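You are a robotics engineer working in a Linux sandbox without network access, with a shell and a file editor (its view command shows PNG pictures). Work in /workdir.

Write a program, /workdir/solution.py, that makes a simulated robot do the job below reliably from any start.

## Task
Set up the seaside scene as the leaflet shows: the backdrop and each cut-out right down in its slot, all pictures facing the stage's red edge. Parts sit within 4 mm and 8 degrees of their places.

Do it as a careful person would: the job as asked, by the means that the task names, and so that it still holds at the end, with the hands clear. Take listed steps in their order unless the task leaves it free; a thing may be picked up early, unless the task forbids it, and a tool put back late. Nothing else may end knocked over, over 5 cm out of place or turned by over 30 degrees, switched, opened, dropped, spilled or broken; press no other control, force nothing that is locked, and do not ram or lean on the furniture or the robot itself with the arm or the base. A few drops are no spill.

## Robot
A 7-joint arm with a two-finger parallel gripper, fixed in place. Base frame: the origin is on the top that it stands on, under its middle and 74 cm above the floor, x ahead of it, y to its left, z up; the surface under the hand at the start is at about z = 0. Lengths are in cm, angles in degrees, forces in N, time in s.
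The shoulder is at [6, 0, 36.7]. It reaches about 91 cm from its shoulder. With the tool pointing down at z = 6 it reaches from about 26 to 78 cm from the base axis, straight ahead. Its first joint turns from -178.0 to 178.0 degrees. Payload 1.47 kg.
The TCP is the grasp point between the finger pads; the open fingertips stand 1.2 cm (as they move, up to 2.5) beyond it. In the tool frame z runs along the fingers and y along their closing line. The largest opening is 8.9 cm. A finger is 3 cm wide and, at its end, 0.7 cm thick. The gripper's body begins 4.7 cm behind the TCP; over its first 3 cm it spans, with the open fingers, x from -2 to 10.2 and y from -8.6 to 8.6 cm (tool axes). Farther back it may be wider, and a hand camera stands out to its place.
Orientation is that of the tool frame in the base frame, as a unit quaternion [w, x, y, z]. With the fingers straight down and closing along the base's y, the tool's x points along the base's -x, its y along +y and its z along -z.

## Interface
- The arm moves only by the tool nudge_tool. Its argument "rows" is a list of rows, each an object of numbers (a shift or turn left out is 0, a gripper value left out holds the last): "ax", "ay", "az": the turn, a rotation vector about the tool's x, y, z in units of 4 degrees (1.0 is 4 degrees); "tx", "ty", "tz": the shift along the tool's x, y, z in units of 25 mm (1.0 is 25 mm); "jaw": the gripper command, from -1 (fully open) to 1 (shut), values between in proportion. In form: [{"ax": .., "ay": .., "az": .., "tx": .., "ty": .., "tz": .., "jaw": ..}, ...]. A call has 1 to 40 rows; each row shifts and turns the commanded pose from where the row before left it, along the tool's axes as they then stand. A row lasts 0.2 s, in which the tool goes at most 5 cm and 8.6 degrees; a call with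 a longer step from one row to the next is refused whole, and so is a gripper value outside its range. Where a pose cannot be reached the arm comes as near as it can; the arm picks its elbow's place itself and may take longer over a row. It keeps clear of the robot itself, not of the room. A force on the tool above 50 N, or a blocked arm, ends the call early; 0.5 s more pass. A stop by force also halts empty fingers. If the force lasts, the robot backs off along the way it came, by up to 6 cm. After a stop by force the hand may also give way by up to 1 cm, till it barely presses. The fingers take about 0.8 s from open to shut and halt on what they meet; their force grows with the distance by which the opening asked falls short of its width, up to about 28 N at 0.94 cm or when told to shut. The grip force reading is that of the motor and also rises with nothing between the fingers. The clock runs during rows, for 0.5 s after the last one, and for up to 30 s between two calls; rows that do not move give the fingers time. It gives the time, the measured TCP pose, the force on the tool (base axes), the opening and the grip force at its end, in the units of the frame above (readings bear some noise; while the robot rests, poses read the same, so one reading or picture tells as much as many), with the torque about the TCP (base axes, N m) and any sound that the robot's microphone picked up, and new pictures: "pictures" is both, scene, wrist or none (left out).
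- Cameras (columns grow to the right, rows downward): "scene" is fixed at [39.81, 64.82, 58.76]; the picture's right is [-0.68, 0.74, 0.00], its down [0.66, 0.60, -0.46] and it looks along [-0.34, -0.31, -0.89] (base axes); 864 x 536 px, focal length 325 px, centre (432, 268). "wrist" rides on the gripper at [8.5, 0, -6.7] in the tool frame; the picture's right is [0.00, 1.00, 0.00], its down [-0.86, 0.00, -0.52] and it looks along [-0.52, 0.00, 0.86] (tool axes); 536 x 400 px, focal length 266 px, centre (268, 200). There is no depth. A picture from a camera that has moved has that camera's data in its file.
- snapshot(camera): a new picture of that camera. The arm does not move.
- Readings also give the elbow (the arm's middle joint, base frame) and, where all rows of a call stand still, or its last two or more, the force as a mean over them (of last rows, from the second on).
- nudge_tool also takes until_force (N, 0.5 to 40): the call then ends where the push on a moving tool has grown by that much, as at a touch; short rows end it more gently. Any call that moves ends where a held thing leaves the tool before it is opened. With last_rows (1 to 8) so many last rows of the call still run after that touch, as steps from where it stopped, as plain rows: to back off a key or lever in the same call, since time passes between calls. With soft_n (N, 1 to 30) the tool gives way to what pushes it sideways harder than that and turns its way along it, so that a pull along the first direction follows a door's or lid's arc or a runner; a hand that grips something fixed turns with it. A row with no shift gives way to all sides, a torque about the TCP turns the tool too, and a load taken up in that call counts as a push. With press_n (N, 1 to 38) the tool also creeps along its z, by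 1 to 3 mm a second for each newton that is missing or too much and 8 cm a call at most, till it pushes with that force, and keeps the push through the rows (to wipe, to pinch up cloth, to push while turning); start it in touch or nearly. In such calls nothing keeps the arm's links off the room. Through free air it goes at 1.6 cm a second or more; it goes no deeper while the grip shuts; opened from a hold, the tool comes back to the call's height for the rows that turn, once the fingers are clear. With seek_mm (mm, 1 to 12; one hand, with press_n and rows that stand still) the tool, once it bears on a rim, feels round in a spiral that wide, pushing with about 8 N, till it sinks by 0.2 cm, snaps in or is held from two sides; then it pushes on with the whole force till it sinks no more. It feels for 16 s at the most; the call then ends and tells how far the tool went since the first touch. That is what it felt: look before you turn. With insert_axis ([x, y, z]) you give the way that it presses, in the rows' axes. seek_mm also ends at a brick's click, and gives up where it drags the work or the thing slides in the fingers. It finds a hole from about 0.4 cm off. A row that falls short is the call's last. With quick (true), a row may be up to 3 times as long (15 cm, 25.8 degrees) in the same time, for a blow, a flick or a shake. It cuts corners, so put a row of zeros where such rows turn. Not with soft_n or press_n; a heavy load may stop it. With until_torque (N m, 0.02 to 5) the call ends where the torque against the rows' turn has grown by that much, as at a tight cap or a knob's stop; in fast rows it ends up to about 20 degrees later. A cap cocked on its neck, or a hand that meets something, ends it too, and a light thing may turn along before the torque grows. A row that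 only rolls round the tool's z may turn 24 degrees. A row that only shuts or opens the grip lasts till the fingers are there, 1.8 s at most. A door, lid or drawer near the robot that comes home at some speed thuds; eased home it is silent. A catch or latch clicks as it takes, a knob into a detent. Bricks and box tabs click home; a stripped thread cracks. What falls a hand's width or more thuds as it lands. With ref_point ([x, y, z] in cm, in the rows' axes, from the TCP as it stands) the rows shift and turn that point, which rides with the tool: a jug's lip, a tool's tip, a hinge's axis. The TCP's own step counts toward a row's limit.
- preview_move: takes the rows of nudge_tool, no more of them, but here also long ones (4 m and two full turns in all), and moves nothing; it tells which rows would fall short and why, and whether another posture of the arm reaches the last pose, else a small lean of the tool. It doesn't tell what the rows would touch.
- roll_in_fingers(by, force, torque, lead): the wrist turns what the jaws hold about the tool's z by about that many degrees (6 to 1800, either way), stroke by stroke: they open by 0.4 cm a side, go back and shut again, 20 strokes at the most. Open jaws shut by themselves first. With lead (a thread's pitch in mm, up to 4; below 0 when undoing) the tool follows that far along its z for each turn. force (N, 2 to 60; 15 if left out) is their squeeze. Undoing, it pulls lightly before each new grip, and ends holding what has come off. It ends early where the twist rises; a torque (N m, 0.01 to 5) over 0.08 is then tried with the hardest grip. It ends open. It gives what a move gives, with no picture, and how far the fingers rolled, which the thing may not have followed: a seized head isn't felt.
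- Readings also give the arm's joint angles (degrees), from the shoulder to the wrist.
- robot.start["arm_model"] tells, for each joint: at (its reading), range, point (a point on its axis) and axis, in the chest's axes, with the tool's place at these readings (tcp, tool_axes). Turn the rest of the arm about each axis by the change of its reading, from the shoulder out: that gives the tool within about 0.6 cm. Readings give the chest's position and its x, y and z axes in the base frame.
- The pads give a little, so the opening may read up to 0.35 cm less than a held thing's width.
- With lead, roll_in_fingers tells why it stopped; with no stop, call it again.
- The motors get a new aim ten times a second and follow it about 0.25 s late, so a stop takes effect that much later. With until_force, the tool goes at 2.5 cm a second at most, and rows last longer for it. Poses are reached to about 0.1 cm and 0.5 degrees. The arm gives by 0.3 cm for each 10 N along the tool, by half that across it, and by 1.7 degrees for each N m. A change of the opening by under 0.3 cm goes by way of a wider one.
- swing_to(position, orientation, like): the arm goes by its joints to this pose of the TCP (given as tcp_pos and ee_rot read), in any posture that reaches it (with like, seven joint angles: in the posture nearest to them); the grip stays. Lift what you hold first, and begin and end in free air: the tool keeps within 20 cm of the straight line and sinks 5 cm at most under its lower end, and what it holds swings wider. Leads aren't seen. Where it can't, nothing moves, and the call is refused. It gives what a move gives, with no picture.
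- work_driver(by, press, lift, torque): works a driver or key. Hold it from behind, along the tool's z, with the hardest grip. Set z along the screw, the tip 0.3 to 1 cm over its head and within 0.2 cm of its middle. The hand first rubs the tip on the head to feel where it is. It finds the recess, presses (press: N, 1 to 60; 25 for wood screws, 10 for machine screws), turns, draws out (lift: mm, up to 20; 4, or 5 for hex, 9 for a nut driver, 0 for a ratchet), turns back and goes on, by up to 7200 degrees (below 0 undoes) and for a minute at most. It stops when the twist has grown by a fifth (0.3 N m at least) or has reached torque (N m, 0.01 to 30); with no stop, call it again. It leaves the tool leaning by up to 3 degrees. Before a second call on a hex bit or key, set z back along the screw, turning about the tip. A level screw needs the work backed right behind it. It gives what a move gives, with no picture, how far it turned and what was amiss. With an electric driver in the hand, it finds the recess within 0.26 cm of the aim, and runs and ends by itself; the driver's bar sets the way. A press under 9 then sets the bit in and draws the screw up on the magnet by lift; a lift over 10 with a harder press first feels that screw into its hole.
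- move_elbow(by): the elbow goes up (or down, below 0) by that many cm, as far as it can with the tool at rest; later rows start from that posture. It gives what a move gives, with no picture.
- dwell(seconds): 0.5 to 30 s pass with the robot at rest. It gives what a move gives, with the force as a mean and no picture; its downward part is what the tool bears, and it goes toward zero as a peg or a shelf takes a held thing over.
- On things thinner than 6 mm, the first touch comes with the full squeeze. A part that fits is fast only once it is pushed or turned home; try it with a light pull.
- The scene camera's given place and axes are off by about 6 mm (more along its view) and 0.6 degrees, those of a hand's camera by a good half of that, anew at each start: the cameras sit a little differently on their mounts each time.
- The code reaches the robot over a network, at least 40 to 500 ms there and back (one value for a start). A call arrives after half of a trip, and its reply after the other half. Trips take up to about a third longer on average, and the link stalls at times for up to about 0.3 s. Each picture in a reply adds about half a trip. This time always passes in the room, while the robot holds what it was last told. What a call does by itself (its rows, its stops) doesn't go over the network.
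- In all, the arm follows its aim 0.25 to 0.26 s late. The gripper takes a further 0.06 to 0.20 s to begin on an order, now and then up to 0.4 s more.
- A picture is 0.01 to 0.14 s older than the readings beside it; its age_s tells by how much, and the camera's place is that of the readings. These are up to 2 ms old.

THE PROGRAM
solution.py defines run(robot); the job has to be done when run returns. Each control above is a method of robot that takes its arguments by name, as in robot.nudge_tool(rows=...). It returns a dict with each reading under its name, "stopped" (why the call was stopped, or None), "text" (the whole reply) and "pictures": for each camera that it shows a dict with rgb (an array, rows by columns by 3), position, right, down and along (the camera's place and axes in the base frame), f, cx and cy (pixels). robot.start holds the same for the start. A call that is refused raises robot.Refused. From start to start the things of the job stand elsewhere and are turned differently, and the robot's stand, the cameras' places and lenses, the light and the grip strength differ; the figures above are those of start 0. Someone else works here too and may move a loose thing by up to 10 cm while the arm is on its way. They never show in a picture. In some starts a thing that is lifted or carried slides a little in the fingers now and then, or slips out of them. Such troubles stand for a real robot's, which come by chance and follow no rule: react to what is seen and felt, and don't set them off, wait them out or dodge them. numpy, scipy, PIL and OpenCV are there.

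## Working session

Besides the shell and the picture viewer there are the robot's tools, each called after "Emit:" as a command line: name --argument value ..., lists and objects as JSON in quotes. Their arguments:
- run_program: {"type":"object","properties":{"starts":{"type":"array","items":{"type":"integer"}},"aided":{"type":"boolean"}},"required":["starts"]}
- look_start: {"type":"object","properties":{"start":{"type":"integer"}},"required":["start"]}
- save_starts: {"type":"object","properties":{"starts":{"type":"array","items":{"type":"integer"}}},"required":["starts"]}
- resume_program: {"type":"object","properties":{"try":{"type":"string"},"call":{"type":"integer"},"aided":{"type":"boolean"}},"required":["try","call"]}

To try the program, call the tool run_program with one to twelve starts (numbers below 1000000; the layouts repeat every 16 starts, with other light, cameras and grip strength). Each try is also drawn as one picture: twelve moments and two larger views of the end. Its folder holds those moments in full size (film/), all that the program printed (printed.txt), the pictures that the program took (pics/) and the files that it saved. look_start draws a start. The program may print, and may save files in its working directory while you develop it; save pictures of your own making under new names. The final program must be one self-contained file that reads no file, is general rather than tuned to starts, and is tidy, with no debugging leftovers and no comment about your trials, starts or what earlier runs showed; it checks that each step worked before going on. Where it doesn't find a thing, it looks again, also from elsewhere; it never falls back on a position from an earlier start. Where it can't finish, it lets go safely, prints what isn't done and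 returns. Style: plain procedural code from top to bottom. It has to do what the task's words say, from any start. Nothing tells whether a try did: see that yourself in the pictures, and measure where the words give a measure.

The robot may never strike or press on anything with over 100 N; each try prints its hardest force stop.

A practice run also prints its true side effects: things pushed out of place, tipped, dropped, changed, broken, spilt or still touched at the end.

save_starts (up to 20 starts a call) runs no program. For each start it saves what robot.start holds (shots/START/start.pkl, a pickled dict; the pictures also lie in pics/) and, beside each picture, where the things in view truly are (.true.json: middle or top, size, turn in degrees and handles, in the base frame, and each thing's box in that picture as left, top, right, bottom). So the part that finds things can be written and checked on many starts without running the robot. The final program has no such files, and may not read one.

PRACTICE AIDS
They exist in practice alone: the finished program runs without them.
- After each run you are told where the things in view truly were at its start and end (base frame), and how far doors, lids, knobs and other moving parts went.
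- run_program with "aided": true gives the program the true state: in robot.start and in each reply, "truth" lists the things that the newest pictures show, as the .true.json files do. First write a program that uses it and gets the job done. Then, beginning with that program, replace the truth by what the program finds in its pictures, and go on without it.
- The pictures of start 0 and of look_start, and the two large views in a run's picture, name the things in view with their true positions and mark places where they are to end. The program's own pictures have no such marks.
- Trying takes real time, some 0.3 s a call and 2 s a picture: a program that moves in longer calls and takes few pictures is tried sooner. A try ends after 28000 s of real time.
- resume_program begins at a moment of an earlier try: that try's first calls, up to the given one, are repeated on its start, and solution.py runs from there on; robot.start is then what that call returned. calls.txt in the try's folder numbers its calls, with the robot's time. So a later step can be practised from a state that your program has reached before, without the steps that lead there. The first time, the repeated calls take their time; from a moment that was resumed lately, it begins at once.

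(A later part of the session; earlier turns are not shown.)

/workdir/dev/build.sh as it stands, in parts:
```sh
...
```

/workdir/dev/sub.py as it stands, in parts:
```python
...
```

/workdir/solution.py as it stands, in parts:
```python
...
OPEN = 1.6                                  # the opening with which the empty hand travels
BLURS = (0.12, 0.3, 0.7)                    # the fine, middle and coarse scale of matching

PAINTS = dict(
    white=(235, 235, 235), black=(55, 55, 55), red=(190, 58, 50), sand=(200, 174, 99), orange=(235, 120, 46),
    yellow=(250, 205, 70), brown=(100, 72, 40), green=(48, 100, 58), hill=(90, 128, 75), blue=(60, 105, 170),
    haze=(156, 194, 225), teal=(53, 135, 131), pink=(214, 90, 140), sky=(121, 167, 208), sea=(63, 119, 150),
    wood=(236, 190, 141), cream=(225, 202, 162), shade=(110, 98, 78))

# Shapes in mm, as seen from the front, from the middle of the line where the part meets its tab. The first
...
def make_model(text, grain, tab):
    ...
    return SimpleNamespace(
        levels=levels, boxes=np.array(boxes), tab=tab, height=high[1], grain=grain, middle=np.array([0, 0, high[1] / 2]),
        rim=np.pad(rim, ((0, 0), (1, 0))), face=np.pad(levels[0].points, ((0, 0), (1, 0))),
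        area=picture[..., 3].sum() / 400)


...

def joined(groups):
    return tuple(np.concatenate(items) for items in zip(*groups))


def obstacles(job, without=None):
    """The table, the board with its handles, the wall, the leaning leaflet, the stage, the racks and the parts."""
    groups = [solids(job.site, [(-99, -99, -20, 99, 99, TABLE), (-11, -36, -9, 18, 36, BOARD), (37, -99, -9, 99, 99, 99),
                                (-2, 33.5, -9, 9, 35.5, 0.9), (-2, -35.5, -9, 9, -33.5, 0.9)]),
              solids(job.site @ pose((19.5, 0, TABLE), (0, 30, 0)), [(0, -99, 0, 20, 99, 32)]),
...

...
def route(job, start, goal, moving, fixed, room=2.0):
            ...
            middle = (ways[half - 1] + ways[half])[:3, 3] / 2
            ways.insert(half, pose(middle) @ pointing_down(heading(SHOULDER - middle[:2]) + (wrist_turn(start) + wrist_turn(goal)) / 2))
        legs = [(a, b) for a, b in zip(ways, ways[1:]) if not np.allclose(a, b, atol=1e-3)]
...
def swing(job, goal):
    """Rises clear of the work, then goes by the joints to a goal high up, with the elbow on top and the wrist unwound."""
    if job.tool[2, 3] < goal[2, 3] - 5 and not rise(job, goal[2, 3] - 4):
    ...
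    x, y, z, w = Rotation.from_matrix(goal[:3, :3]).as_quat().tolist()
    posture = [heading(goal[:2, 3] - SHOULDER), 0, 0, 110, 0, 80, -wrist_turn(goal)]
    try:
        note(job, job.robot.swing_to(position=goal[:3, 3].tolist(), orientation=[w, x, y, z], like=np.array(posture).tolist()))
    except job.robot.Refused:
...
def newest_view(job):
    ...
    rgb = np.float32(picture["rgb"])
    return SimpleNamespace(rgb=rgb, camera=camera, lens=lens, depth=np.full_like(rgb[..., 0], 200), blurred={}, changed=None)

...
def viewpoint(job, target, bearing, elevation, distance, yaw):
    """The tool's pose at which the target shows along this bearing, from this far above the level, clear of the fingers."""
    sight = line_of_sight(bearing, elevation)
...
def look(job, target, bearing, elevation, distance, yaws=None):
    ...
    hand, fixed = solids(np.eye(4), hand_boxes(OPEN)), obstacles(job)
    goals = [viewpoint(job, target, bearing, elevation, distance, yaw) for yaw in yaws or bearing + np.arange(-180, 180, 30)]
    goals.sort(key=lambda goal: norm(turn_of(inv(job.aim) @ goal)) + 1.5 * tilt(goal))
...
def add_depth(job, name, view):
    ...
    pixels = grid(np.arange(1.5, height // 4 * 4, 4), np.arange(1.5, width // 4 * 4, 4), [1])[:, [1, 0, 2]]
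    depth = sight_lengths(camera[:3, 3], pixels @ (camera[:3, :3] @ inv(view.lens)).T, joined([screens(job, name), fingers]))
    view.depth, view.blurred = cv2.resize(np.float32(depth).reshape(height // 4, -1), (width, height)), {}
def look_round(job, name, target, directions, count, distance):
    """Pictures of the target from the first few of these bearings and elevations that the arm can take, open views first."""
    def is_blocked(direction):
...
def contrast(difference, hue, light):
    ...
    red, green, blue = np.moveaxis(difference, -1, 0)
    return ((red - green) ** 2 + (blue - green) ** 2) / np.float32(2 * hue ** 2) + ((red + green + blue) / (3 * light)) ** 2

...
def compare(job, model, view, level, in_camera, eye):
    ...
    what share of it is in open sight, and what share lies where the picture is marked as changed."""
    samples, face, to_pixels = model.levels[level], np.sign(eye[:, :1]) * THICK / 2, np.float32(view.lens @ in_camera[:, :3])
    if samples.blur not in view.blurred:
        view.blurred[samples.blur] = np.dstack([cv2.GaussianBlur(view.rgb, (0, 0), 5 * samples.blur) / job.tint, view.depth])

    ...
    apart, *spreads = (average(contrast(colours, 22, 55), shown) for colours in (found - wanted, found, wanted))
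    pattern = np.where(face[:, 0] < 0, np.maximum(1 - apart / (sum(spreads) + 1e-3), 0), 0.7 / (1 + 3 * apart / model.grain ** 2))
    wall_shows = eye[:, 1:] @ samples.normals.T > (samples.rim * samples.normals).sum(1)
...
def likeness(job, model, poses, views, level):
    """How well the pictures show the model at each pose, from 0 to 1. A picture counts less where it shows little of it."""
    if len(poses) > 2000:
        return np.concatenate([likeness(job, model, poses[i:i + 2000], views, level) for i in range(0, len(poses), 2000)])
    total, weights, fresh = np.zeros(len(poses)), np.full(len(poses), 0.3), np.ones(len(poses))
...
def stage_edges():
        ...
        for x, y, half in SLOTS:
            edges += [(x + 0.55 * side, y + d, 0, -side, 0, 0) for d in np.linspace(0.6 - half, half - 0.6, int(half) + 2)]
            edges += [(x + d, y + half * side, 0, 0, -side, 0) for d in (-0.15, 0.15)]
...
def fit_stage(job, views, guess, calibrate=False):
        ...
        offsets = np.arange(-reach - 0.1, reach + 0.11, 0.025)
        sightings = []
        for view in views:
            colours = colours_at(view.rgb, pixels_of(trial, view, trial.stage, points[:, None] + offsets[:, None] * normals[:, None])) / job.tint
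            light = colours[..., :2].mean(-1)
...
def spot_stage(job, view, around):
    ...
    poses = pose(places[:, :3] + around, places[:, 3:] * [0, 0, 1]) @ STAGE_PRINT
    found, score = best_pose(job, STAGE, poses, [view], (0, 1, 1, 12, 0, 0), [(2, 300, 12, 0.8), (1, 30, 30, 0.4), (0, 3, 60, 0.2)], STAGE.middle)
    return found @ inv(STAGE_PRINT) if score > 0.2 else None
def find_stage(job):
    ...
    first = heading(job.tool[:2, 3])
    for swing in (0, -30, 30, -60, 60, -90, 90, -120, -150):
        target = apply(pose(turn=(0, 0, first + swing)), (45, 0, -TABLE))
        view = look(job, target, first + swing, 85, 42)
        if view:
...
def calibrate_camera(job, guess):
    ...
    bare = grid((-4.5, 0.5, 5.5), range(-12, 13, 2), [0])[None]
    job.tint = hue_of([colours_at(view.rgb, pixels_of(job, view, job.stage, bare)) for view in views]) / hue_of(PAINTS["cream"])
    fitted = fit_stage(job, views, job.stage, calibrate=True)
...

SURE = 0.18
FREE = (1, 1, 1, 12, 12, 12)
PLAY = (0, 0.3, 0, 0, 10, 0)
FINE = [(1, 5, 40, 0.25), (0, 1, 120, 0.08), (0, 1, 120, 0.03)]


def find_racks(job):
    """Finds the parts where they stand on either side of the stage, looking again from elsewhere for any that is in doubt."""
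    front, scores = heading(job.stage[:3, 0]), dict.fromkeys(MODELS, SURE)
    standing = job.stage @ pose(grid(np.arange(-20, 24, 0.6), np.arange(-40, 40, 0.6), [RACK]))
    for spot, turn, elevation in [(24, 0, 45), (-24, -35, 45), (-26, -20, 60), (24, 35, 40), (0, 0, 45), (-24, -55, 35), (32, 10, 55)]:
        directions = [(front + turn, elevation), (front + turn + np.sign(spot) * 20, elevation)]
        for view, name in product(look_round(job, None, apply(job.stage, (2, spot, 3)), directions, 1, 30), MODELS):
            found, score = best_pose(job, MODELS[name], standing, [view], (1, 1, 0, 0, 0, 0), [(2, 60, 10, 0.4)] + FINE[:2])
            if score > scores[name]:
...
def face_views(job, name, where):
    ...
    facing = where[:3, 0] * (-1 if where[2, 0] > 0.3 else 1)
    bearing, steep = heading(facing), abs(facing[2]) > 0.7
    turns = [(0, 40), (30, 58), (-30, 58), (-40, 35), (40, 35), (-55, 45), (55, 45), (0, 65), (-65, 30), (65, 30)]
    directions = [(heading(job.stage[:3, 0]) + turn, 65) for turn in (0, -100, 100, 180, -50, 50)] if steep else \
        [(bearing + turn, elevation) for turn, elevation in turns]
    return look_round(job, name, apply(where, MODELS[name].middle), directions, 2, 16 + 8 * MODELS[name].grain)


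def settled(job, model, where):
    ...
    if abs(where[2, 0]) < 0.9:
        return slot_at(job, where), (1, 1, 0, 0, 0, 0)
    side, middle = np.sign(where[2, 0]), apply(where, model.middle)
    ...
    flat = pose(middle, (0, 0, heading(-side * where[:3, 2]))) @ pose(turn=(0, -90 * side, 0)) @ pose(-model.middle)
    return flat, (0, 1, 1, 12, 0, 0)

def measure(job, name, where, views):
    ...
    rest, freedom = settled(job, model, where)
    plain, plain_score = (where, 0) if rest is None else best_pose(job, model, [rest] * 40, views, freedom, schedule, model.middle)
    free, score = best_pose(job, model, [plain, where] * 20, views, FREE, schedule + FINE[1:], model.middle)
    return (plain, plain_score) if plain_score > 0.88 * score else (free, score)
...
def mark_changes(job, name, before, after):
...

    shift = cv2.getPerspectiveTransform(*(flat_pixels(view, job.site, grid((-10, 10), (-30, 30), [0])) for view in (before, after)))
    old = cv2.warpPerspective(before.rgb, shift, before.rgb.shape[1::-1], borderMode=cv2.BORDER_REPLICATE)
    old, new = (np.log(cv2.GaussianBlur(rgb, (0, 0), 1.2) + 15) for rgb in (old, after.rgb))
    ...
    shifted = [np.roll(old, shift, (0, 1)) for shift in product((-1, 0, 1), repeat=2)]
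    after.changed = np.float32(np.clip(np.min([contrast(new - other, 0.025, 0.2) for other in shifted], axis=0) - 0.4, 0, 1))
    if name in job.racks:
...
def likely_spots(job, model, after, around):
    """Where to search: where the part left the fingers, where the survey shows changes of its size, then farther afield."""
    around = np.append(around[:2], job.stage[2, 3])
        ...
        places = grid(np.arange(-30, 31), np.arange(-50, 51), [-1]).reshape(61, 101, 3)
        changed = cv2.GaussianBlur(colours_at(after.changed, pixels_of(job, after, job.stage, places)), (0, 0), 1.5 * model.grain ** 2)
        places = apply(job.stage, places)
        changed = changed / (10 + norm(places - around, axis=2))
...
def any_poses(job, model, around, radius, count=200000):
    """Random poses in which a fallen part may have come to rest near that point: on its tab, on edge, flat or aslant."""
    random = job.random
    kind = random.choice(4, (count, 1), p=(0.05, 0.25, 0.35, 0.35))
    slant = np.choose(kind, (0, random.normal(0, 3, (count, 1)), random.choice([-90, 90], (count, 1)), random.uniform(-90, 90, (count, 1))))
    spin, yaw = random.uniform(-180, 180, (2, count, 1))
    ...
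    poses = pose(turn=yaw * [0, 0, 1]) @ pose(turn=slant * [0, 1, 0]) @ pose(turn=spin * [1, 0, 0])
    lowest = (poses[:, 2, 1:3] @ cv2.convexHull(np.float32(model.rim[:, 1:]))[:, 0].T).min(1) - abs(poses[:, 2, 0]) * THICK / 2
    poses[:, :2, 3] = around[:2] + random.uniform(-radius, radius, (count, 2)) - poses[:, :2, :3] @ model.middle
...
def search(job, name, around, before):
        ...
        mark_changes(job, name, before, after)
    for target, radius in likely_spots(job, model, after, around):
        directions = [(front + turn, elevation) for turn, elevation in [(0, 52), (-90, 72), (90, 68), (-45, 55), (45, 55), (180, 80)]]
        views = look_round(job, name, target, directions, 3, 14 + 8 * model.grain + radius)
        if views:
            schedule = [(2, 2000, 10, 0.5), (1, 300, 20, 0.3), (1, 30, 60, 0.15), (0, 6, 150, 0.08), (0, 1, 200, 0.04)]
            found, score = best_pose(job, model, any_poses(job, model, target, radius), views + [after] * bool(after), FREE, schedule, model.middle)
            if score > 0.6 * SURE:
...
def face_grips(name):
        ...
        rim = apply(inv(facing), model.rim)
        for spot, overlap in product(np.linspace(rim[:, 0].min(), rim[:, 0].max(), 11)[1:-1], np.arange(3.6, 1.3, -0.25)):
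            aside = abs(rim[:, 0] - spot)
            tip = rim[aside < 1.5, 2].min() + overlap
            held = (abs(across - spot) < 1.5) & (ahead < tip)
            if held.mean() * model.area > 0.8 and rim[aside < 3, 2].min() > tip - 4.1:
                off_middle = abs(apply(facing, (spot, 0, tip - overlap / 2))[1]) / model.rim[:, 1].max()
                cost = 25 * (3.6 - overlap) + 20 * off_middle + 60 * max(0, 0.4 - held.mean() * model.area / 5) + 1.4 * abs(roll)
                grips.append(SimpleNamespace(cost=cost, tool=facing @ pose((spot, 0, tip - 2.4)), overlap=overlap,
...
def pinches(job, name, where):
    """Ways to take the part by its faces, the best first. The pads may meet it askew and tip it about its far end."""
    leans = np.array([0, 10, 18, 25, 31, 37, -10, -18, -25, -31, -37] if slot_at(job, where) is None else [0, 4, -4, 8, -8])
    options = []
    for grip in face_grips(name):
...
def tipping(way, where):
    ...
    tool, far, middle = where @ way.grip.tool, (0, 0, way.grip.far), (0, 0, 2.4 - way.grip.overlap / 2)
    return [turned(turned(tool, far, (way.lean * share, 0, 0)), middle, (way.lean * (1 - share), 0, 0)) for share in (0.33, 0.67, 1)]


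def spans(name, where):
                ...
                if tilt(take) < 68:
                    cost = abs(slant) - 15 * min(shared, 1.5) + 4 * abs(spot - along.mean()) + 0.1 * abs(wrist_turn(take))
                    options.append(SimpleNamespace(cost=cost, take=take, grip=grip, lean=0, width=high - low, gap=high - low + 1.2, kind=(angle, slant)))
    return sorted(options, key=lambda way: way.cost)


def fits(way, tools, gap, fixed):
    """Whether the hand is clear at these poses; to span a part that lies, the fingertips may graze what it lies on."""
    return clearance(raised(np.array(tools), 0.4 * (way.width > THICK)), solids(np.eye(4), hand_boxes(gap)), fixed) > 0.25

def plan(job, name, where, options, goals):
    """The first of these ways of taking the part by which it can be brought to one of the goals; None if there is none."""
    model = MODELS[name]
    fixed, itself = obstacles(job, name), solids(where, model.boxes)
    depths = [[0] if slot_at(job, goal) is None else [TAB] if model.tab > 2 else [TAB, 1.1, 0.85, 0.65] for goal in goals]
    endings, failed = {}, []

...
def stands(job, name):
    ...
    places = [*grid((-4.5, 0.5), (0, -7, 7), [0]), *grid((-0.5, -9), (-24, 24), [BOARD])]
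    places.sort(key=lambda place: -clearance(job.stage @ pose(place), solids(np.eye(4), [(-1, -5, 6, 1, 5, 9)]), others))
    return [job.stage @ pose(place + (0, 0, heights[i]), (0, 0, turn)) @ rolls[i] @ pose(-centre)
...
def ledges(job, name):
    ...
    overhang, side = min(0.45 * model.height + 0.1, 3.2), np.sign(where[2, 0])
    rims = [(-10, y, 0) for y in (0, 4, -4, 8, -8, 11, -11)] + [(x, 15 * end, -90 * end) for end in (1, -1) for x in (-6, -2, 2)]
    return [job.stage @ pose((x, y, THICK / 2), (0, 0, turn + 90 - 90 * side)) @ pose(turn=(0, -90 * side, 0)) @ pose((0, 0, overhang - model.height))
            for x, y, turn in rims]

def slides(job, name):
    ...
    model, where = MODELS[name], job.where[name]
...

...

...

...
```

```bash
cd /workdir; sed -n '13,34p' dev/b_prints.py; cat > /tmp/a.py <<'E'
from sub import *
def S(p,*pairs):
    for a,b in zip(pairs[::2],pairs[1::2]): sub(p,a,b)
S(C,
'''        levels=levels, boxes=np.array(boxes), tab=tab, height=high[1], grain=grain, middle=np.array([0, 0, high[1] / 2]),
        rim=np.pad(rim, ((0, 0), (1, 0))), face=np.pad(levels[0].points, ((0, 0), (1, 0))),
        area=picture[..., 3].sum() / 400)''',
'''        levels=levels, boxes=np.array(boxes), tab=tab, grain=grain,
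        height=high[1], middle=np.array([0, 0, high[1] / 2]), area=picture[..., 3].sum() / 400,
        rim=np.pad(rim, ((0, 0), (1, 0))), face=np.pad(levels[0].points, ((0, 0), (1, 0))))''',
'''    groups = [solids(job.site, [(-99, -99, -20, 99, 99, TABLE), (-11, -36, -9, 18, 36, BOARD), (37, -99, -9, 99, 99, 99),
                                (-2, 33.5, -9, 9, 35.5, 0.9), (-2, -35.5, -9, 9, -33.5, 0.9)]),''',
'''    groups = [solids(job.site, [(-99, -99, -20, 99, 99, TABLE), (-11, -36, -9, 18, 36, BOARD)]),
              solids(job.site, [(-2, 33.5, -9, 9, 35.5, 0.9), (-2, -35.5, -9, 9, -33.5, 0.9)]),
              solids(job.site, [(37, -99, -9, 99, 99, 99)]),''',
'''            ways.insert(half, pose(middle) @ pointing_down(heading(SHOULDER - middle[:2]) + (wrist_turn(start) + wrist_turn(goal)) / 2))''',
'''            yaw = heading(SHOULDER - middle[:2]) + (wrist_turn(start) + wrist_turn(goal)) / 2
            ways.insert(half, pose(middle) @ pointing_down(yaw))''',
'''    """Rises clear of the work, then goes by the joints to a goal high up, with the elbow on top and the wrist unwound."""''',
'''    """Rises clear of the work, then goes by the joints to a goal high up, elbow on top and wrist unwound."""''',
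'''    posture = [heading(goal[:2, 3] - SHOULDER), 0, 0, 110, 0, 80, -wrist_turn(goal)]
''','''    posture = np.array([heading(goal[:2, 3] - SHOULDER), 0, 0, 110, 0, 80, -wrist_turn(goal)]).tolist()
''', "like=np.array(posture).tolist()))", "like=posture))")
S(D,
'''    return SimpleNamespace(rgb=rgb, camera=camera, lens=lens, depth=np.full_like(rgb[..., 0], 200), blurred={}, changed=None)''',
'''    depth = np.full_like(rgb[..., 0], 200)
    return SimpleNamespace(rgb=rgb, camera=camera, lens=lens, depth=depth, blurred={}, changed=None)''',
'''    """The tool's pose at which the target shows along this bearing, from this far above the level, clear of the fingers."""''',
'''    """The tool's pose at which the target shows along this bearing and elevation, clear of the fingers."""''',
'''    goals = [viewpoint(job, target, bearing, elevation, distance, yaw) for yaw in yaws or bearing + np.arange(-180, 180, 30)]''',
'''    yaws = yaws or bearing + np.arange(-180, 180, 30)
    goals = [viewpoint(job, target, bearing, elevation, distance, yaw) for yaw in yaws]''',
'''    depth = sight_lengths(camera[:3, 3], pixels @ (camera[:3, :3] @ inv(view.lens)).T, joined([screens(job, name), fingers]))''',
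'''    rays = pixels @ (camera[:3, :3] @ inv(view.lens)).T
    depth = sight_lengths(camera[:3, 3], rays, joined([screens(job, name), fingers]))''',
'''    """Pictures of the target from the first few of these bearings and elevations that the arm can take, open views first."""''',
'''    """So many pictures of the target from these bearings and elevations, open views first."""''',
'''    return ((red - green) ** 2 + (blue - green) ** 2) / np.float32(2 * hue ** 2) + ((red + green + blue) / (3 * light)) ** 2''',
'''    of_hue = ((red - green) ** 2 + (blue - green) ** 2) / np.float32(2 * hue ** 2)
    return of_hue + ((red + green + blue) / (3 * light)) ** 2''',
'''    samples, face, to_pixels = model.levels[level], np.sign(eye[:, :1]) * THICK / 2, np.float32(view.lens @ in_camera[:, :3])''',
'''    samples, face = model.levels[level], np.sign(eye[:, :1]) * THICK / 2
    to_pixels = np.float32(view.lens @ in_camera[:, :3])''',
'''        view.blurred[samples.blur] = np.dstack([cv2.GaussianBlur(view.rgb, (0, 0), 5 * samples.blur) / job.tint, view.depth])''',
'''        soft = cv2.GaussianBlur(view.rgb, (0, 0), 5 * samples.blur) / job.tint
        view.blurred[samples.blur] = np.dstack([soft, view.depth])''',
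'''    pattern = np.where(face[:, 0] < 0, np.maximum(1 - apart / (sum(spreads) + 1e-3), 0), 0.7 / (1 + 3 * apart / model.grain ** 2))''',
'''    printed, plain = np.maximum(1 - apart / (sum(spreads) + 1e-3), 0), 0.7 / (1 + 3 * apart / model.grain ** 2)
    pattern = np.where(face[:, 0] < 0, printed, plain)''',
'''    """How well the pictures show the model at each pose, from 0 to 1. A picture counts less where it shows little of it."""''',
'''    """How well the pictures show the model at each pose, from 0 to 1; one that shows little of it counts less."""''',
'''        return np.concatenate([likeness(job, model, poses[i:i + 2000], views, level) for i in range(0, len(poses), 2000)])''',
'''        batches = (poses[i:i + 2000] for i in range(0, len(poses), 2000))
        return np.concatenate([likeness(job, model, batch, views, level) for batch in batches])''',
'''            edges += [(x + 0.55 * side, y + d, 0, -side, 0, 0) for d in np.linspace(0.6 - half, half - 0.6, int(half) + 2)]''',
'''            along = np.linspace(0.6 - half, half - 0.6, int(half) + 2)
            edges += [(x + 0.55 * side, y + d, 0, -side, 0, 0) for d in along]''',
'''        sightings = []
''','''        probes, sightings = points[:, None] + offsets[:, None] * normals[:, None], []
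''',
"points[:, None] + offsets[:, None] * normals[:, None])) / job.tint", "probes)) / job.tint",
'''    found, score = best_pose(job, STAGE, poses, [view], (0, 1, 1, 12, 0, 0), [(2, 300, 12, 0.8), (1, 30, 30, 0.4), (0, 3, 60, 0.2)], STAGE.middle)''',
'''    schedule = [(2, 300, 12, 0.8), (1, 30, 30, 0.4), (0, 3, 60, 0.2)]
    found, score = best_pose(job, STAGE, poses, [view], FLAT, schedule, STAGE.middle)''',
'''    for swing in (0, -30, 30, -60, 60, -90, 90, -120, -150):
        target = apply(pose(turn=(0, 0, first + swing)), (45, 0, -TABLE))
        view = look(job, target, first + swing, 85, 42)''',
'''    for turn in (0, -30, 30, -60, 60, -90, 90, -120, -150):
        target = apply(pose(turn=(0, 0, first + turn)), (45, 0, -TABLE))
        view = look(job, target, first + turn, 85, 42)''',
'''    job.tint = hue_of([colours_at(view.rgb, pixels_of(job, view, job.stage, bare)) for view in views]) / hue_of(PAINTS["cream"])''',
'''    colours = [colours_at(view.rgb, pixels_of(job, view, job.stage, bare)) for view in views]
    job.tint = hue_of(colours) / hue_of(PAINTS["cream"])''',
'''SURE = 0.18
FREE = (1, 1, 1, 12, 12, 12)
PLAY = (0, 0.3, 0, 0, 10, 0)
FINE = [(1, 5, 40, 0.25), (0, 1, 120, 0.08), (0, 1, 120, 0.03)]


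''','',
'''    """Finds the parts where they stand on either side of the stage, looking again from elsewhere for any that is in doubt."""''',
'''    """Finds the parts where they stand on either side of the stage, looking from elsewhere for any in doubt."""''',
'''    for spot, turn, elevation in [(24, 0, 45), (-24, -35, 45), (-26, -20, 60), (24, 35, 40), (0, 0, 45), (-24, -55, 35), (32, 10, 55)]:''',
'''    sights = [(24, 0, 45), (-24, -35, 45), (-26, -20, 60), (24, 35, 40), (0, 0, 45), (-24, -55, 35), (32, 10, 55)]
    for spot, turn, elevation in sights:''',
"[view], (1, 1, 0, 0, 0, 0), [(2, 60, 10, 0.4)]", "[view], UPRIGHT, [(2, 60, 10, 0.4)]",
"return slot_at(job, where), (1, 1, 0, 0, 0, 0)", "return slot_at(job, where), UPRIGHT",
"return flat, (0, 1, 1, 12, 0, 0)", "return flat, FLAT",
'''    bearing, steep = heading(facing), abs(facing[2]) > 0.7
    turns = [(0, 40), (30, 58), (-30, 58), (-40, 35), (40, 35), (-55, 45), (55, 45), (0, 65), (-65, 30), (65, 30)]
    directions = [(heading(job.stage[:3, 0]) + turn, 65) for turn in (0, -100, 100, 180, -50, 50)] if steep else \\
        [(bearing + turn, elevation) for turn, elevation in turns]
''','''    turns = [(0, 40), (30, 58), (-30, 58), (-40, 35), (40, 35), (-55, 45), (55, 45), (0, 65), (-65, 30), (65, 30)]
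    if abs(facing[2]) > 0.7:
        facing, turns = job.stage[:3, 0], [(turn, 65) for turn in (0, -100, 100, 180, -50, 50)]
    directions = [(heading(facing) + turn, elevation) for turn, elevation in turns]
''',
'''    plain, plain_score = (where, 0) if rest is None else best_pose(job, model, [rest] * 40, views, freedom, schedule, model.middle)
''','''    plain, plain_score = where, 0
    if rest is not None:
        plain, plain_score = best_pose(job, model, [rest] * 40, views, freedom, schedule, model.middle)
''',
'''    shift = cv2.getPerspectiveTransform(*(flat_pixels(view, job.site, grid((-10, 10), (-30, 30), [0])) for view in (before, after)))
    old = cv2.warpPerspective(before.rgb, shift, before''','''    marks = grid((-10, 10), (-30, 30), [0])
    warp = cv2.getPerspectiveTransform(flat_pixels(before, job.site, marks), flat_pixels(after, job.site, marks))
    old = cv2.warpPerspective(before.rgb, warp, before''',
'''    after.changed = np.float32(np.clip(np.min([contrast(new - other, 0.025, 0.2) for other in shifted], axis=0) - 0.4, 0, 1))''',
'''    difference = np.min([contrast(new - other, 0.025, 0.2) for other in shifted], axis=0)
    after.changed = np.float32(np.clip(difference - 0.4, 0, 1))''',
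'''    """Where to search: where the part left the fingers, where the survey shows changes of its size, then farther afield."""''',
'''    """Where to search: where the part left the fingers, where the survey shows changes, then farther afield."""''',
'''        changed = cv2.GaussianBlur(colours_at(after.changed, pixels_of(job, after, job.stage, places)), (0, 0), 1.5 * model.grain ** 2)
''','''        changed = colours_at(after.changed, pixels_of(job, after, job.stage, places))
        changed = cv2.GaussianBlur(changed, (0, 0), 1.5 * model.grain ** 2)
''',
'''    """Random poses in which a fallen part may have come to rest near that point: on its tab, on edge, flat or aslant."""''',
'''    """Random poses in which a fallen part may rest near that point: on its tab, on edge, flat or aslant."""''',
'''    slant = np.choose(kind, (0, random.normal(0, 3, (count, 1)), random.choice([-90, 90], (count, 1)), random.uniform(-90, 90, (count, 1))))''',
'''    slants = random.normal(0, 3, (count, 1)), random.choice([-90, 90], (count, 1)), random.uniform(-90, 90, (count, 1))
    slant = np.choose(kind, (0, *slants))''',
'''    lowest = (poses[:, 2, 1:3] @ cv2.convexHull(np.float32(model.rim[:, 1:]))[:, 0].T).min(1) - abs(poses[:, 2, 0]) * THICK / 2''',
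'''    hull = cv2.convexHull(np.float32(model.rim[:, 1:]))[:, 0]
    lowest = (poses[:, 2, 1:3] @ hull.T).min(1) - abs(poses[:, 2, 0]) * THICK / 2''',
'''    for target, radius in likely_spots(job, model, after, around):
        directions = [(front + turn, elevation) for turn, elevation in [(0, 52), (-90, 72), (90, 68), (-45, 55), (45, 55), (180, 80)]]
''','''    directions = [(front, 52), (front - 90, 72), (front + 90, 68), (front - 45, 55), (front + 45, 55), (front + 180, 80)]
    schedule = [(2, 2000, 10, 0.5), (1, 300, 20, 0.3), (1, 30, 60, 0.15), (0, 6, 150, 0.08), (0, 1, 200, 0.04)]
    for target, radius in likely_spots(job, model, after, around):
'''.replace("(front, 52), (front - 90, 72), (front + 90, 68), (front - 45, 55), (front + 45, 55), (front + 180, 80)]","(front + turn, elevation) for turn, elevation in turns]").replace("    directions =","    turns = [(0, 52), (-90, 72), (90, 68), (-45, 55), (45, 55), (180, 80)]\n    directions ="),
'''            schedule = [(2, 2000, 10, 0.5), (1, 300, 20, 0.3), (1, 30, 60, 0.15), (0, 6, 150, 0.08), (0, 1, 200, 0.04)]
            found, score = best_pose(job, model, any_poses(job, model, target, radius), views + [after] * bool(after), FREE, schedule, model.middle)''',
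'''            poses, all_views = any_poses(job, model, target, radius), views + ([after] if after else [])
            found, score = best_pose(job, model, poses, all_views, FREE, schedule, model.middle)''')
S(A,'''BLURS = (0.12, 0.3, 0.7)                    # the fine, middle and coarse scale of matching
''','''BLURS = (0.12, 0.3, 0.7)                    # the fine, middle and coarse scale of matching
SURE = 0.18                                 # the likeness above which a part counts as seen

# How freely a pose is varied in matching, as three shifts and three turns in the part's frame.
FREE, UPRIGHT, FLAT, PLAY = (1, 1, 1, 12, 12, 12), (1, 1, 0, 0, 0, 0), (0, 1, 1, 12, 0, 0), (0, 0.3, 0, 0, 10, 0)
# Rounds of matching: the scale, how many poses are kept, how often each is varied, and by how much.
FINE = [(1, 5, 40, 0.25), (0, 1, 120, 0.08), (0, 1, 120, 0.03)]
''')
S(E_,
'''        for spot, overlap in product(np.linspace(rim[:, 0].min(), rim[:, 0].max(), 11)[1:-1], np.arange(3.6, 1.3, -0.25)):''',
'''        spots = np.linspace(rim[:, 0].min(), rim[:, 0].max(), 11)[1:-1]
        for spot, overlap in product(spots, np.arange(3.6, 1.3, -0.25)):''',
'''            held = (abs(across - spot) < 1.5) & (ahead < tip)
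            if held.mean() * model.area > 0.8 and''','''            area = model.area * np.mean((abs(across - spot) < 1.5) & (ahead < tip))
            if area > 0.8 and''',
"60 * max(0, 0.4 - held.mean() * model.area / 5)","12 * max(0, 2 - area)",
'''    leans = np.array([0, 10, 18, 25, 31, 37, -10, -18, -25, -31, -37] if slot_at(job, where) is None else [0, 4, -4, 8, -8])
    options = []''','''    leans = np.array([10, 18, 25, 31, 37] if slot_at(job, where) is None else [4, 8])
    leans, options = np.concatenate([[0], leans, -leans]), []''',
'''    return [turned(turned(tool, far, (way.lean * share, 0, 0)), middle, (way.lean * (1 - share), 0, 0)) for share in (0.33, 0.67, 1)]''',
'''    return [turned(turned(tool, far, (way.lean * share, 0, 0)), middle, (way.lean * (1 - share), 0, 0))
            for share in (0.33, 0.67, 1)]''',
'''                    cost = abs(slant) - 15 * min(shared, 1.5) + 4 * abs(spot - along.mean()) + 0.1 * abs(wrist_turn(take))
                    options.append(SimpleNamespace(cost=cost, take=take, grip=grip, lean=0, width=high - low, gap=high - low + 1.2, kind=(angle, slant)))''',
'''                    cost = abs(slant) - 15 * min(shared, 1.5) + 4 * abs(spot - along.mean())
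                    options.append(SimpleNamespace(
                        cost=cost + 0.1 * abs(wrist_turn(take)), take=take, grip=grip, lean=0,
                        width=high - low, gap=high - low + 1.2, kind=(angle, slant)))''',
'''    return clearance(raised(np.array(tools), 0.4 * (way.width > THICK)), solids(np.eye(4), hand_boxes(gap)), fixed) > 0.25''',
'''    return clearance(raised(np.array(tools), 0.4 * (way.width > THICK)), hand_solids(gap), fixed) > 0.25''',
'''    """The first of these ways of taking the part by which it can be brought to one of the goals; None if there is none."""''',
'''    """The first of these ways of taking the part by which it can be brought to one of the goals, or None."""''',
'''    depths = [[0] if slot_at(job, goal) is None else [TAB] if model.tab > 2 else [TAB, 1.1, 0.85, 0.65] for goal in goals]
''','''    slot_depths = [TAB] if model.tab > 2 else [TAB, 1.1, 0.85, 0.65]
    depths = [[0] if slot_at(job, goal) is None else slot_depths for goal in goals]
''',
'''        if failed.count(way.kind) > 1 or len(failed) > 80 or endings.get(id(way.grip)) == [] or not is_handy(way.take) \\
                or any(is_near(way.take, miss, 0.5) for miss in job.misses) or not fits(way, way.take, way.gap, fixed):
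            continue
''','''        if failed.count(way.kind) > 1 or len(failed) > 80 or endings.get(id(way.grip)) == []:
            continue
        tried = any(is_near(way.take, miss, 0.5) for miss in job.misses)
        if tried or not is_handy(way.take) or not fits(way, way.take, way.gap, fixed):
            continue
''',
'''        if not endings[id(way.grip)] or not fits(way, [*path(way.approach, way.take, 2), *way.tipping], way.gap, fixed) \\
                or clearance(way.take, (hand[0][4:], hand[1][4:]), itself) < 0.2:
            continue
''','''        if not endings[id(way.grip)] or clearance(way.take, (hand[0][4:], hand[1][4:]), itself) < 0.2:
            continue
        if not fits(way, [*path(way.approach, way.take, 2), *way.tipping], way.gap, fixed):
            continue
''',
'''    places.sort(key=lambda place: -clearance(job.stage @ pose(place), solids(np.eye(4), [(-1, -5, 6, 1, 5, 9)]), others))''',
'''    headroom = solids(np.eye(4), [(-1, -5, 6, 1, 5, 9)])
    places.sort(key=lambda place: -clearance(job.stage @ pose(place), headroom, others))''',
'''    rims = [(-10, y, 0) for y in (0, 4, -4, 8, -8, 11, -11)] + [(x, 15 * end, -90 * end) for end in (1, -1) for x in (-6, -2, 2)]
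    return [job.stage @ pose((x, y, THICK / 2), (0, 0, turn + 90 - 90 * side)) @ pose(turn=(0, -90 * side, 0)) @ pose((0, 0, overhang - model.height))
            for x, y, turn in rims]''',
'''    lying = pose(turn=(0, -90 * side, 0)) @ pose((0, 0, overhang - model.height))
    rims = [(-10, y, 0) for y in (0, 4, -4, 8, -8, 11, -11)]
    rims += [(x, 15 * end, -90 * end) for end in (1, -1) for x in (-6, -2, 2)]
    return [job.stage @ pose((x, y, THICK / 2), (0, 0, turn + 90 - 90 * side)) @ lying for x, y, turn in rims]''',
'''    """Poses to which a part that lies on the stage can be slid, so that it stands out over the rim; the nearest first."""''',
'''    """Poses to which a part that lies on the stage can be slid, to stand out over the rim; the nearest first."""''',
'''    """A way from that pose into the part's own slot or into a spare one; a wide part would sag in a grip far off its middle."""''',
'''    """A way from that pose into the part's own slot or a spare one, by a grip near enough its middle not to sag."""''',
'''    return plan(job, name, where, options, [place_of(job, name)]) or plan(job, name, where, options, spare_slots(job, name))''',
'''    direct = plan(job, name, where, options, [place_of(job, name)])
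    return direct or plan(job, name, where, options, spare_slots(job, name))''',
'''    return holds(job, way) and move(job, raised(job.aim, 2), 0.5, until_force=15) and follow(job, [way.lifted], 2) and holds(job, way)''',
'''    drawn = holds(job, way) and move(job, raised(job.aim, 2), 0.5, until_force=15)
    return drawn and follow(job, [way.lifted], 2) and holds(job, way)''',
'''    """Touches the bare top with the tab, or with each corner of a long one, to learn how the part has slid in the fingers."""''',
'''    """Touches the bare top with the tab, a long one with each corner, to learn how the part has slid in the grip."""''',
'''    """Brings the tab into the slot, trying round about if it bears on the rim; failing that, holds it over the bare top."""''',
'''    """Brings the tab into the slot, trying round about if it bears on the rim; else holds it over the bare top."""''',
'''    """Slides a part that lies on the stage to the goal, with a fingertip behind either half; tells whether there was a way."""''',
'''    """Slides a part that lies on the stage to the goal, a fingertip behind either half; tells whether it could."""''',
'''    if clearance(raised(path(where, goal, 1), 0.8), itself, fixed) < min(0, clearance(raised(where, 0.8), itself, fixed)) - 0.1:''',
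'''    at_rest = min(0, clearance(raised(where, 0.8), itself, fixed))
    if clearance(raised(path(where, goal, 1), 0.8), itself, fixed) < at_rest - 0.1:''',
'''    """Takes the part a step on: into a slot, onto a free edge, or, if it lies, to where it stands out over the stage's rim.''',
'''    """Takes the part a step on: into a slot, onto a free edge, or, if it lies, out over the stage's rim.''',
'''    """Finds the part, brings it to its slot and checks it there, again and again if it slips; tells whether it is seated."""''',
'''    """Finds the part, brings it to its slot and checks it there, anew if it slips; tells whether it is seated."""''',
'''                          stage=pose((99, 0, 3.3)), site=pose((99, 0, 3.3)), where={}, racks={}, seated=set(), misses=[])''',
'''                          where={}, racks={}, seated=set(), misses=[])
    job.stage = job.site = pose((99, 0, -TABLE))''')
import re
for p in (C,D,E_):
    s=open(p).read(); s=re.sub(r'solids\(np\.eye\(4\), hand_boxes\(([\w.]+)\)\)', r'hand_solids(\1)', s); open(p,'w').write(s)
sub(C,'''def joined(groups):''','''def hand_solids(gap):
    return solids(np.eye(4), hand_boxes(gap))


def joined(groups):''')
# wrap the prints
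B='/workdir/dev/b_prints.py'; out=[]
for l in open(B).read().split('\n'):
    while len(l)>120:
        k=l.rfind('; ',0,120); k2=l.rfind(' ',0,118)
        if k>0: out.append(l[:k]); l='        '+l[k+2:]
        else: out.append(l[:k2]+' \\'); l='            '+l[k2+1:]
    out.append(l)
open(B,'w').write('\n'.join(out))
E
dev/py /tmp/a.py; dev/build.sh final; awk 'length>120{print NR": "$0}' solution.py; cat > /tmp/b.py <<'E'
import final_031 as O, final as N, numpy as np
for n in O.MODELS:
    assert all(np.array_equal(a.points,b.points) and np.array_equal(a.colours,b.colours) for a,b in zip(O.MODELS[n].levels,N.MODELS[n].levels)), n
    assert np.allclose([g.cost for g in O.face_grips(n)],[g.cost for g in N.face_grips(n)])
print('same')
import ast,builtins,symtable
src=open('/workdir/solution.py').read(); top=symtable.symtable(src,'s','exec'); G={s.get_name() for s in top.get_symbols() if s.is_assigned() or s.is_imported()}
used=set()
def walk(t):
    for s in t.get_symbols():
        if s.is_global() and s.is_referenced():
            used.add(s.get_name())
            if s.get_name() not in G and not hasattr(builtins,s.get_name()): print('undefined',t.get_name(),s.get_name())
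        if t is not top and s.is_local() and s.get_name() in G: print('shadows',t.get_name(),s.get_name())
        if t is not top and s.is_local() and not s.is_referenced() and s.get_name()!='_' and not any(s.get_name() in c.get_frees() for c in t.get_children() if hasattr(c,'get_frees')): print('unused',t.get_name(),s.get_name())
    for c in t.get_children(): walk(c)
walk(top); print('unused globals',G-used)
E
dev/py /tmp/b.py
```

```text
    "pine tree": """white | 20.5,0 19,3 13,6 5,7.5 5,11 27,13 27,15 17,27 21.5,29 21.5,31 14.5,43 16.5,46 11,58 12,61 2,89
        green | 3,12.5 25.5,14 11.5,29 20.5,30 9,46 15.5,46 8,60 10.5,60 0,86.5; hill | 19,0 17,3 10,5.5 0,6
        brown | 3.5,6 3.5,12.5""",
    "sailing boat": """white 26,0 26,4 24,6.5 28.5,14 27.5,17 5.5,62 11,66 0,71 -2,70 -2,60 -29,16 -29,13 -24,6.5 -26,4 -26,0
        red | 21.5,4 26,12; blue | 25,0 24,4.5; blue 1.5,30 19.5,30 17,35 1.5,35; brown | 1,15 1,68
        red 1,63 9.5,66 1,69""",
    "beach hut": """white | 22.5,0 22.5,4 21.5,5 21.5,32 26.5,35.5 26,37.5 1.5,60; black | 22,33.5 25,36 0,58
        blue | 20.5,3 20.5,35 0,52; haze | 16.5,3 16.5,38; blue | 14,3 14,38; haze | 11,3 11,38; blue | 8,3 8,38
        white | 7,3 7,32; haze | 4,21 4,29; white o 0,42 3.5,3.5; brown | 21,0 21,3.5""",
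    "camper van": """white 27.5,0 27.5,3.5 23.5,5.5 28.5,8 28.5,20 27,26 20,37 10,38.5 9,41.5 -22.5,41.5 -24,37 -28,33.5 -28.5,8 -23.5,5.5 -27.5,3.5 -27.5,0
        teal 27,8 27,19 25.5,25 19.5,35 -25,35 -27,32 -27,8; white | 27,17 27,19; sand | 26,0 26,3
        haze -23,23 -13,23 -13,32 -23,32; haze -10,23 0,23 0,32 -10,32; haze 6,23 23.5,23 19,32 6,32
        black o -15.5,8 6,6; black o 15.5,8 6,6; white o -15.5,8 2.7,2.7; white o 15.5,8 2.7,2.7""",
    "sandcastle": """white 27.5,0 26,3 22.5,6.5 22.5,27.5 8.5,29.5 8.5,33.5 4,36 10.5,40 0,45 -2,44 -2,36.5 -8.5,34 -8.5,29.5 -22.5,27.5 -22.5,6.5 -26,3 -27.5,0
        sand | 26,0 21,6 21,26 11,26 11,18 7,18 7,32; brown | 4,2.5 3.5,9 0,13; brown o -16,16.5 1.2,2.7
        brown o 16,16.5 1.2,2.7; red 0,37 8.5,40 0,43""",
    "parasol": """white 24.5,0 23,3 16.5,6 16,13 11,16.5 2.5,18 2.5,28 28.5,29.5 27.5,35 23,42.5 14,49 2.5,51.5 2.5,55 -2.5,55 -2.5,51.5 -14,49 -23,42.5 -27.5,35 -28.5,29.5 -2.5,28 -2.5,8 -13,7 -22,4 -24.5,0
        pink | 27,31 26,35 21.5,42 13,47.5 0,50; white | 18.5,31 16,40 9,47 0,50; pink | 9.5,31 8,40 4.5,47 0,50
        sand | 23,0 20,3 12,5.5 0,6; yellow o 10,9 5.3,5.3; blue o 10,9 2,5; black | 0.6,6 0.6,31""",
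}


same
shadows shapes text
shadows make_model text
unused along_outline places
unused genexpr .0
shadows genexpr x
shadows genexpr y
unused genexpr .0
unused obstacles without
shadows obstacles name
unused genexpr .0
unused genexpr .0
shadows lambda x
unused genexpr .0
unused genexpr .0
shadows note x
shadows note y
unused genexpr .0
shadows swing x
shadows swing y
unused look target
unused look elevation
unused look distance
shadows screens name
shadows add_depth name
shadows look_round name
unused genexpr .0
unused genexpr .0
unused genexpr .0
unused genexpr .0
unused stage_edges side
shadows stage_edges x
unused stage_edges x
shadows stage_edges y
unused stage_edges y
shadows fit_stage name
shadows changed x
shadows misses x
unused calibrate_camera bare
shadows find_racks name
shadows face_views name
shadows measure name
shadows mark_changes name
shadows mark_changes x
unused genexpr .0
shadows search name
unused search front
shadows locate name
unused slots least
shadows slots x
shadows slots y
shadows slots name
unused genexpr .0
shadows place_of name
shadows is_seated name
shadows check_scene name
shadows face_grips name
shadows pinches name
shadows pinches take
unused tipping tool
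unused tipping far
unused tipping middle
shadows spans name
shadows spans take
shadows plan name
unused plan slot_depths
unused genexpr .0
unused genexpr .0
unused genexpr .0
shadows spare_slots name
unused spare_slots itself
unused spare_slots others
shadows stands name
shadows ledges name
unused ledges lying
shadows ledges y
shadows ledges x
shadows slides name
unused slides out
unused genexpr .0
shadows onward name
shadows vacant name
unused vacant itself
unused vacant others
shadows detour name
shadows insert name
shadows carry_out name
shadows shove name
shadows bring name
unused genexpr .0
unused genexpr .0
shadows set_up name
shadows run name
unused globals {'run'}
```

```bash
cd /workdir; ls; ls dev; cat dev/build.sh; wc solution.py; ls runs | tail -5
```

```text
dev
pics
runs
shots
solution.py
start0
_resume.py
_scen.py
a_head.py
aided1.py
aided2.py
aided3.py
b_prints.py
base2.py
brief.sh
build.sh
c_geom.py
cases.py
common.py
d_see.py
e_act.py
ev.py
ev_locate.py
ev_search.py
exp_data.py
exp_drop.py
exp_drop2.py
exp_drop3.py
exp_ins.py
exp_model.py
final.py
final_031.py
mc.py
mont.py
off.py
old
old2
old3
old4
prints.py
py
rec.sh
resume.sh
scen.sh
show.py
slips.py
sub.py
sum.sh
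tex.pkl
tex.py
v1.py
v2.py
vis.py
z_dev.py
#!/bin/sh
cd /workdir/dev; cat a_head.py b_prints.py c_geom.py d_see.py e_act.py > final.py
if [ "$1" = final ]; then cp final.py ../solution.py; else cat final.py z_dev.py $1 > ../solution.py; fi
 1294  9031 67271 solution.py
030_start9
031_start13
031_start19
031_start2
031_start5
```

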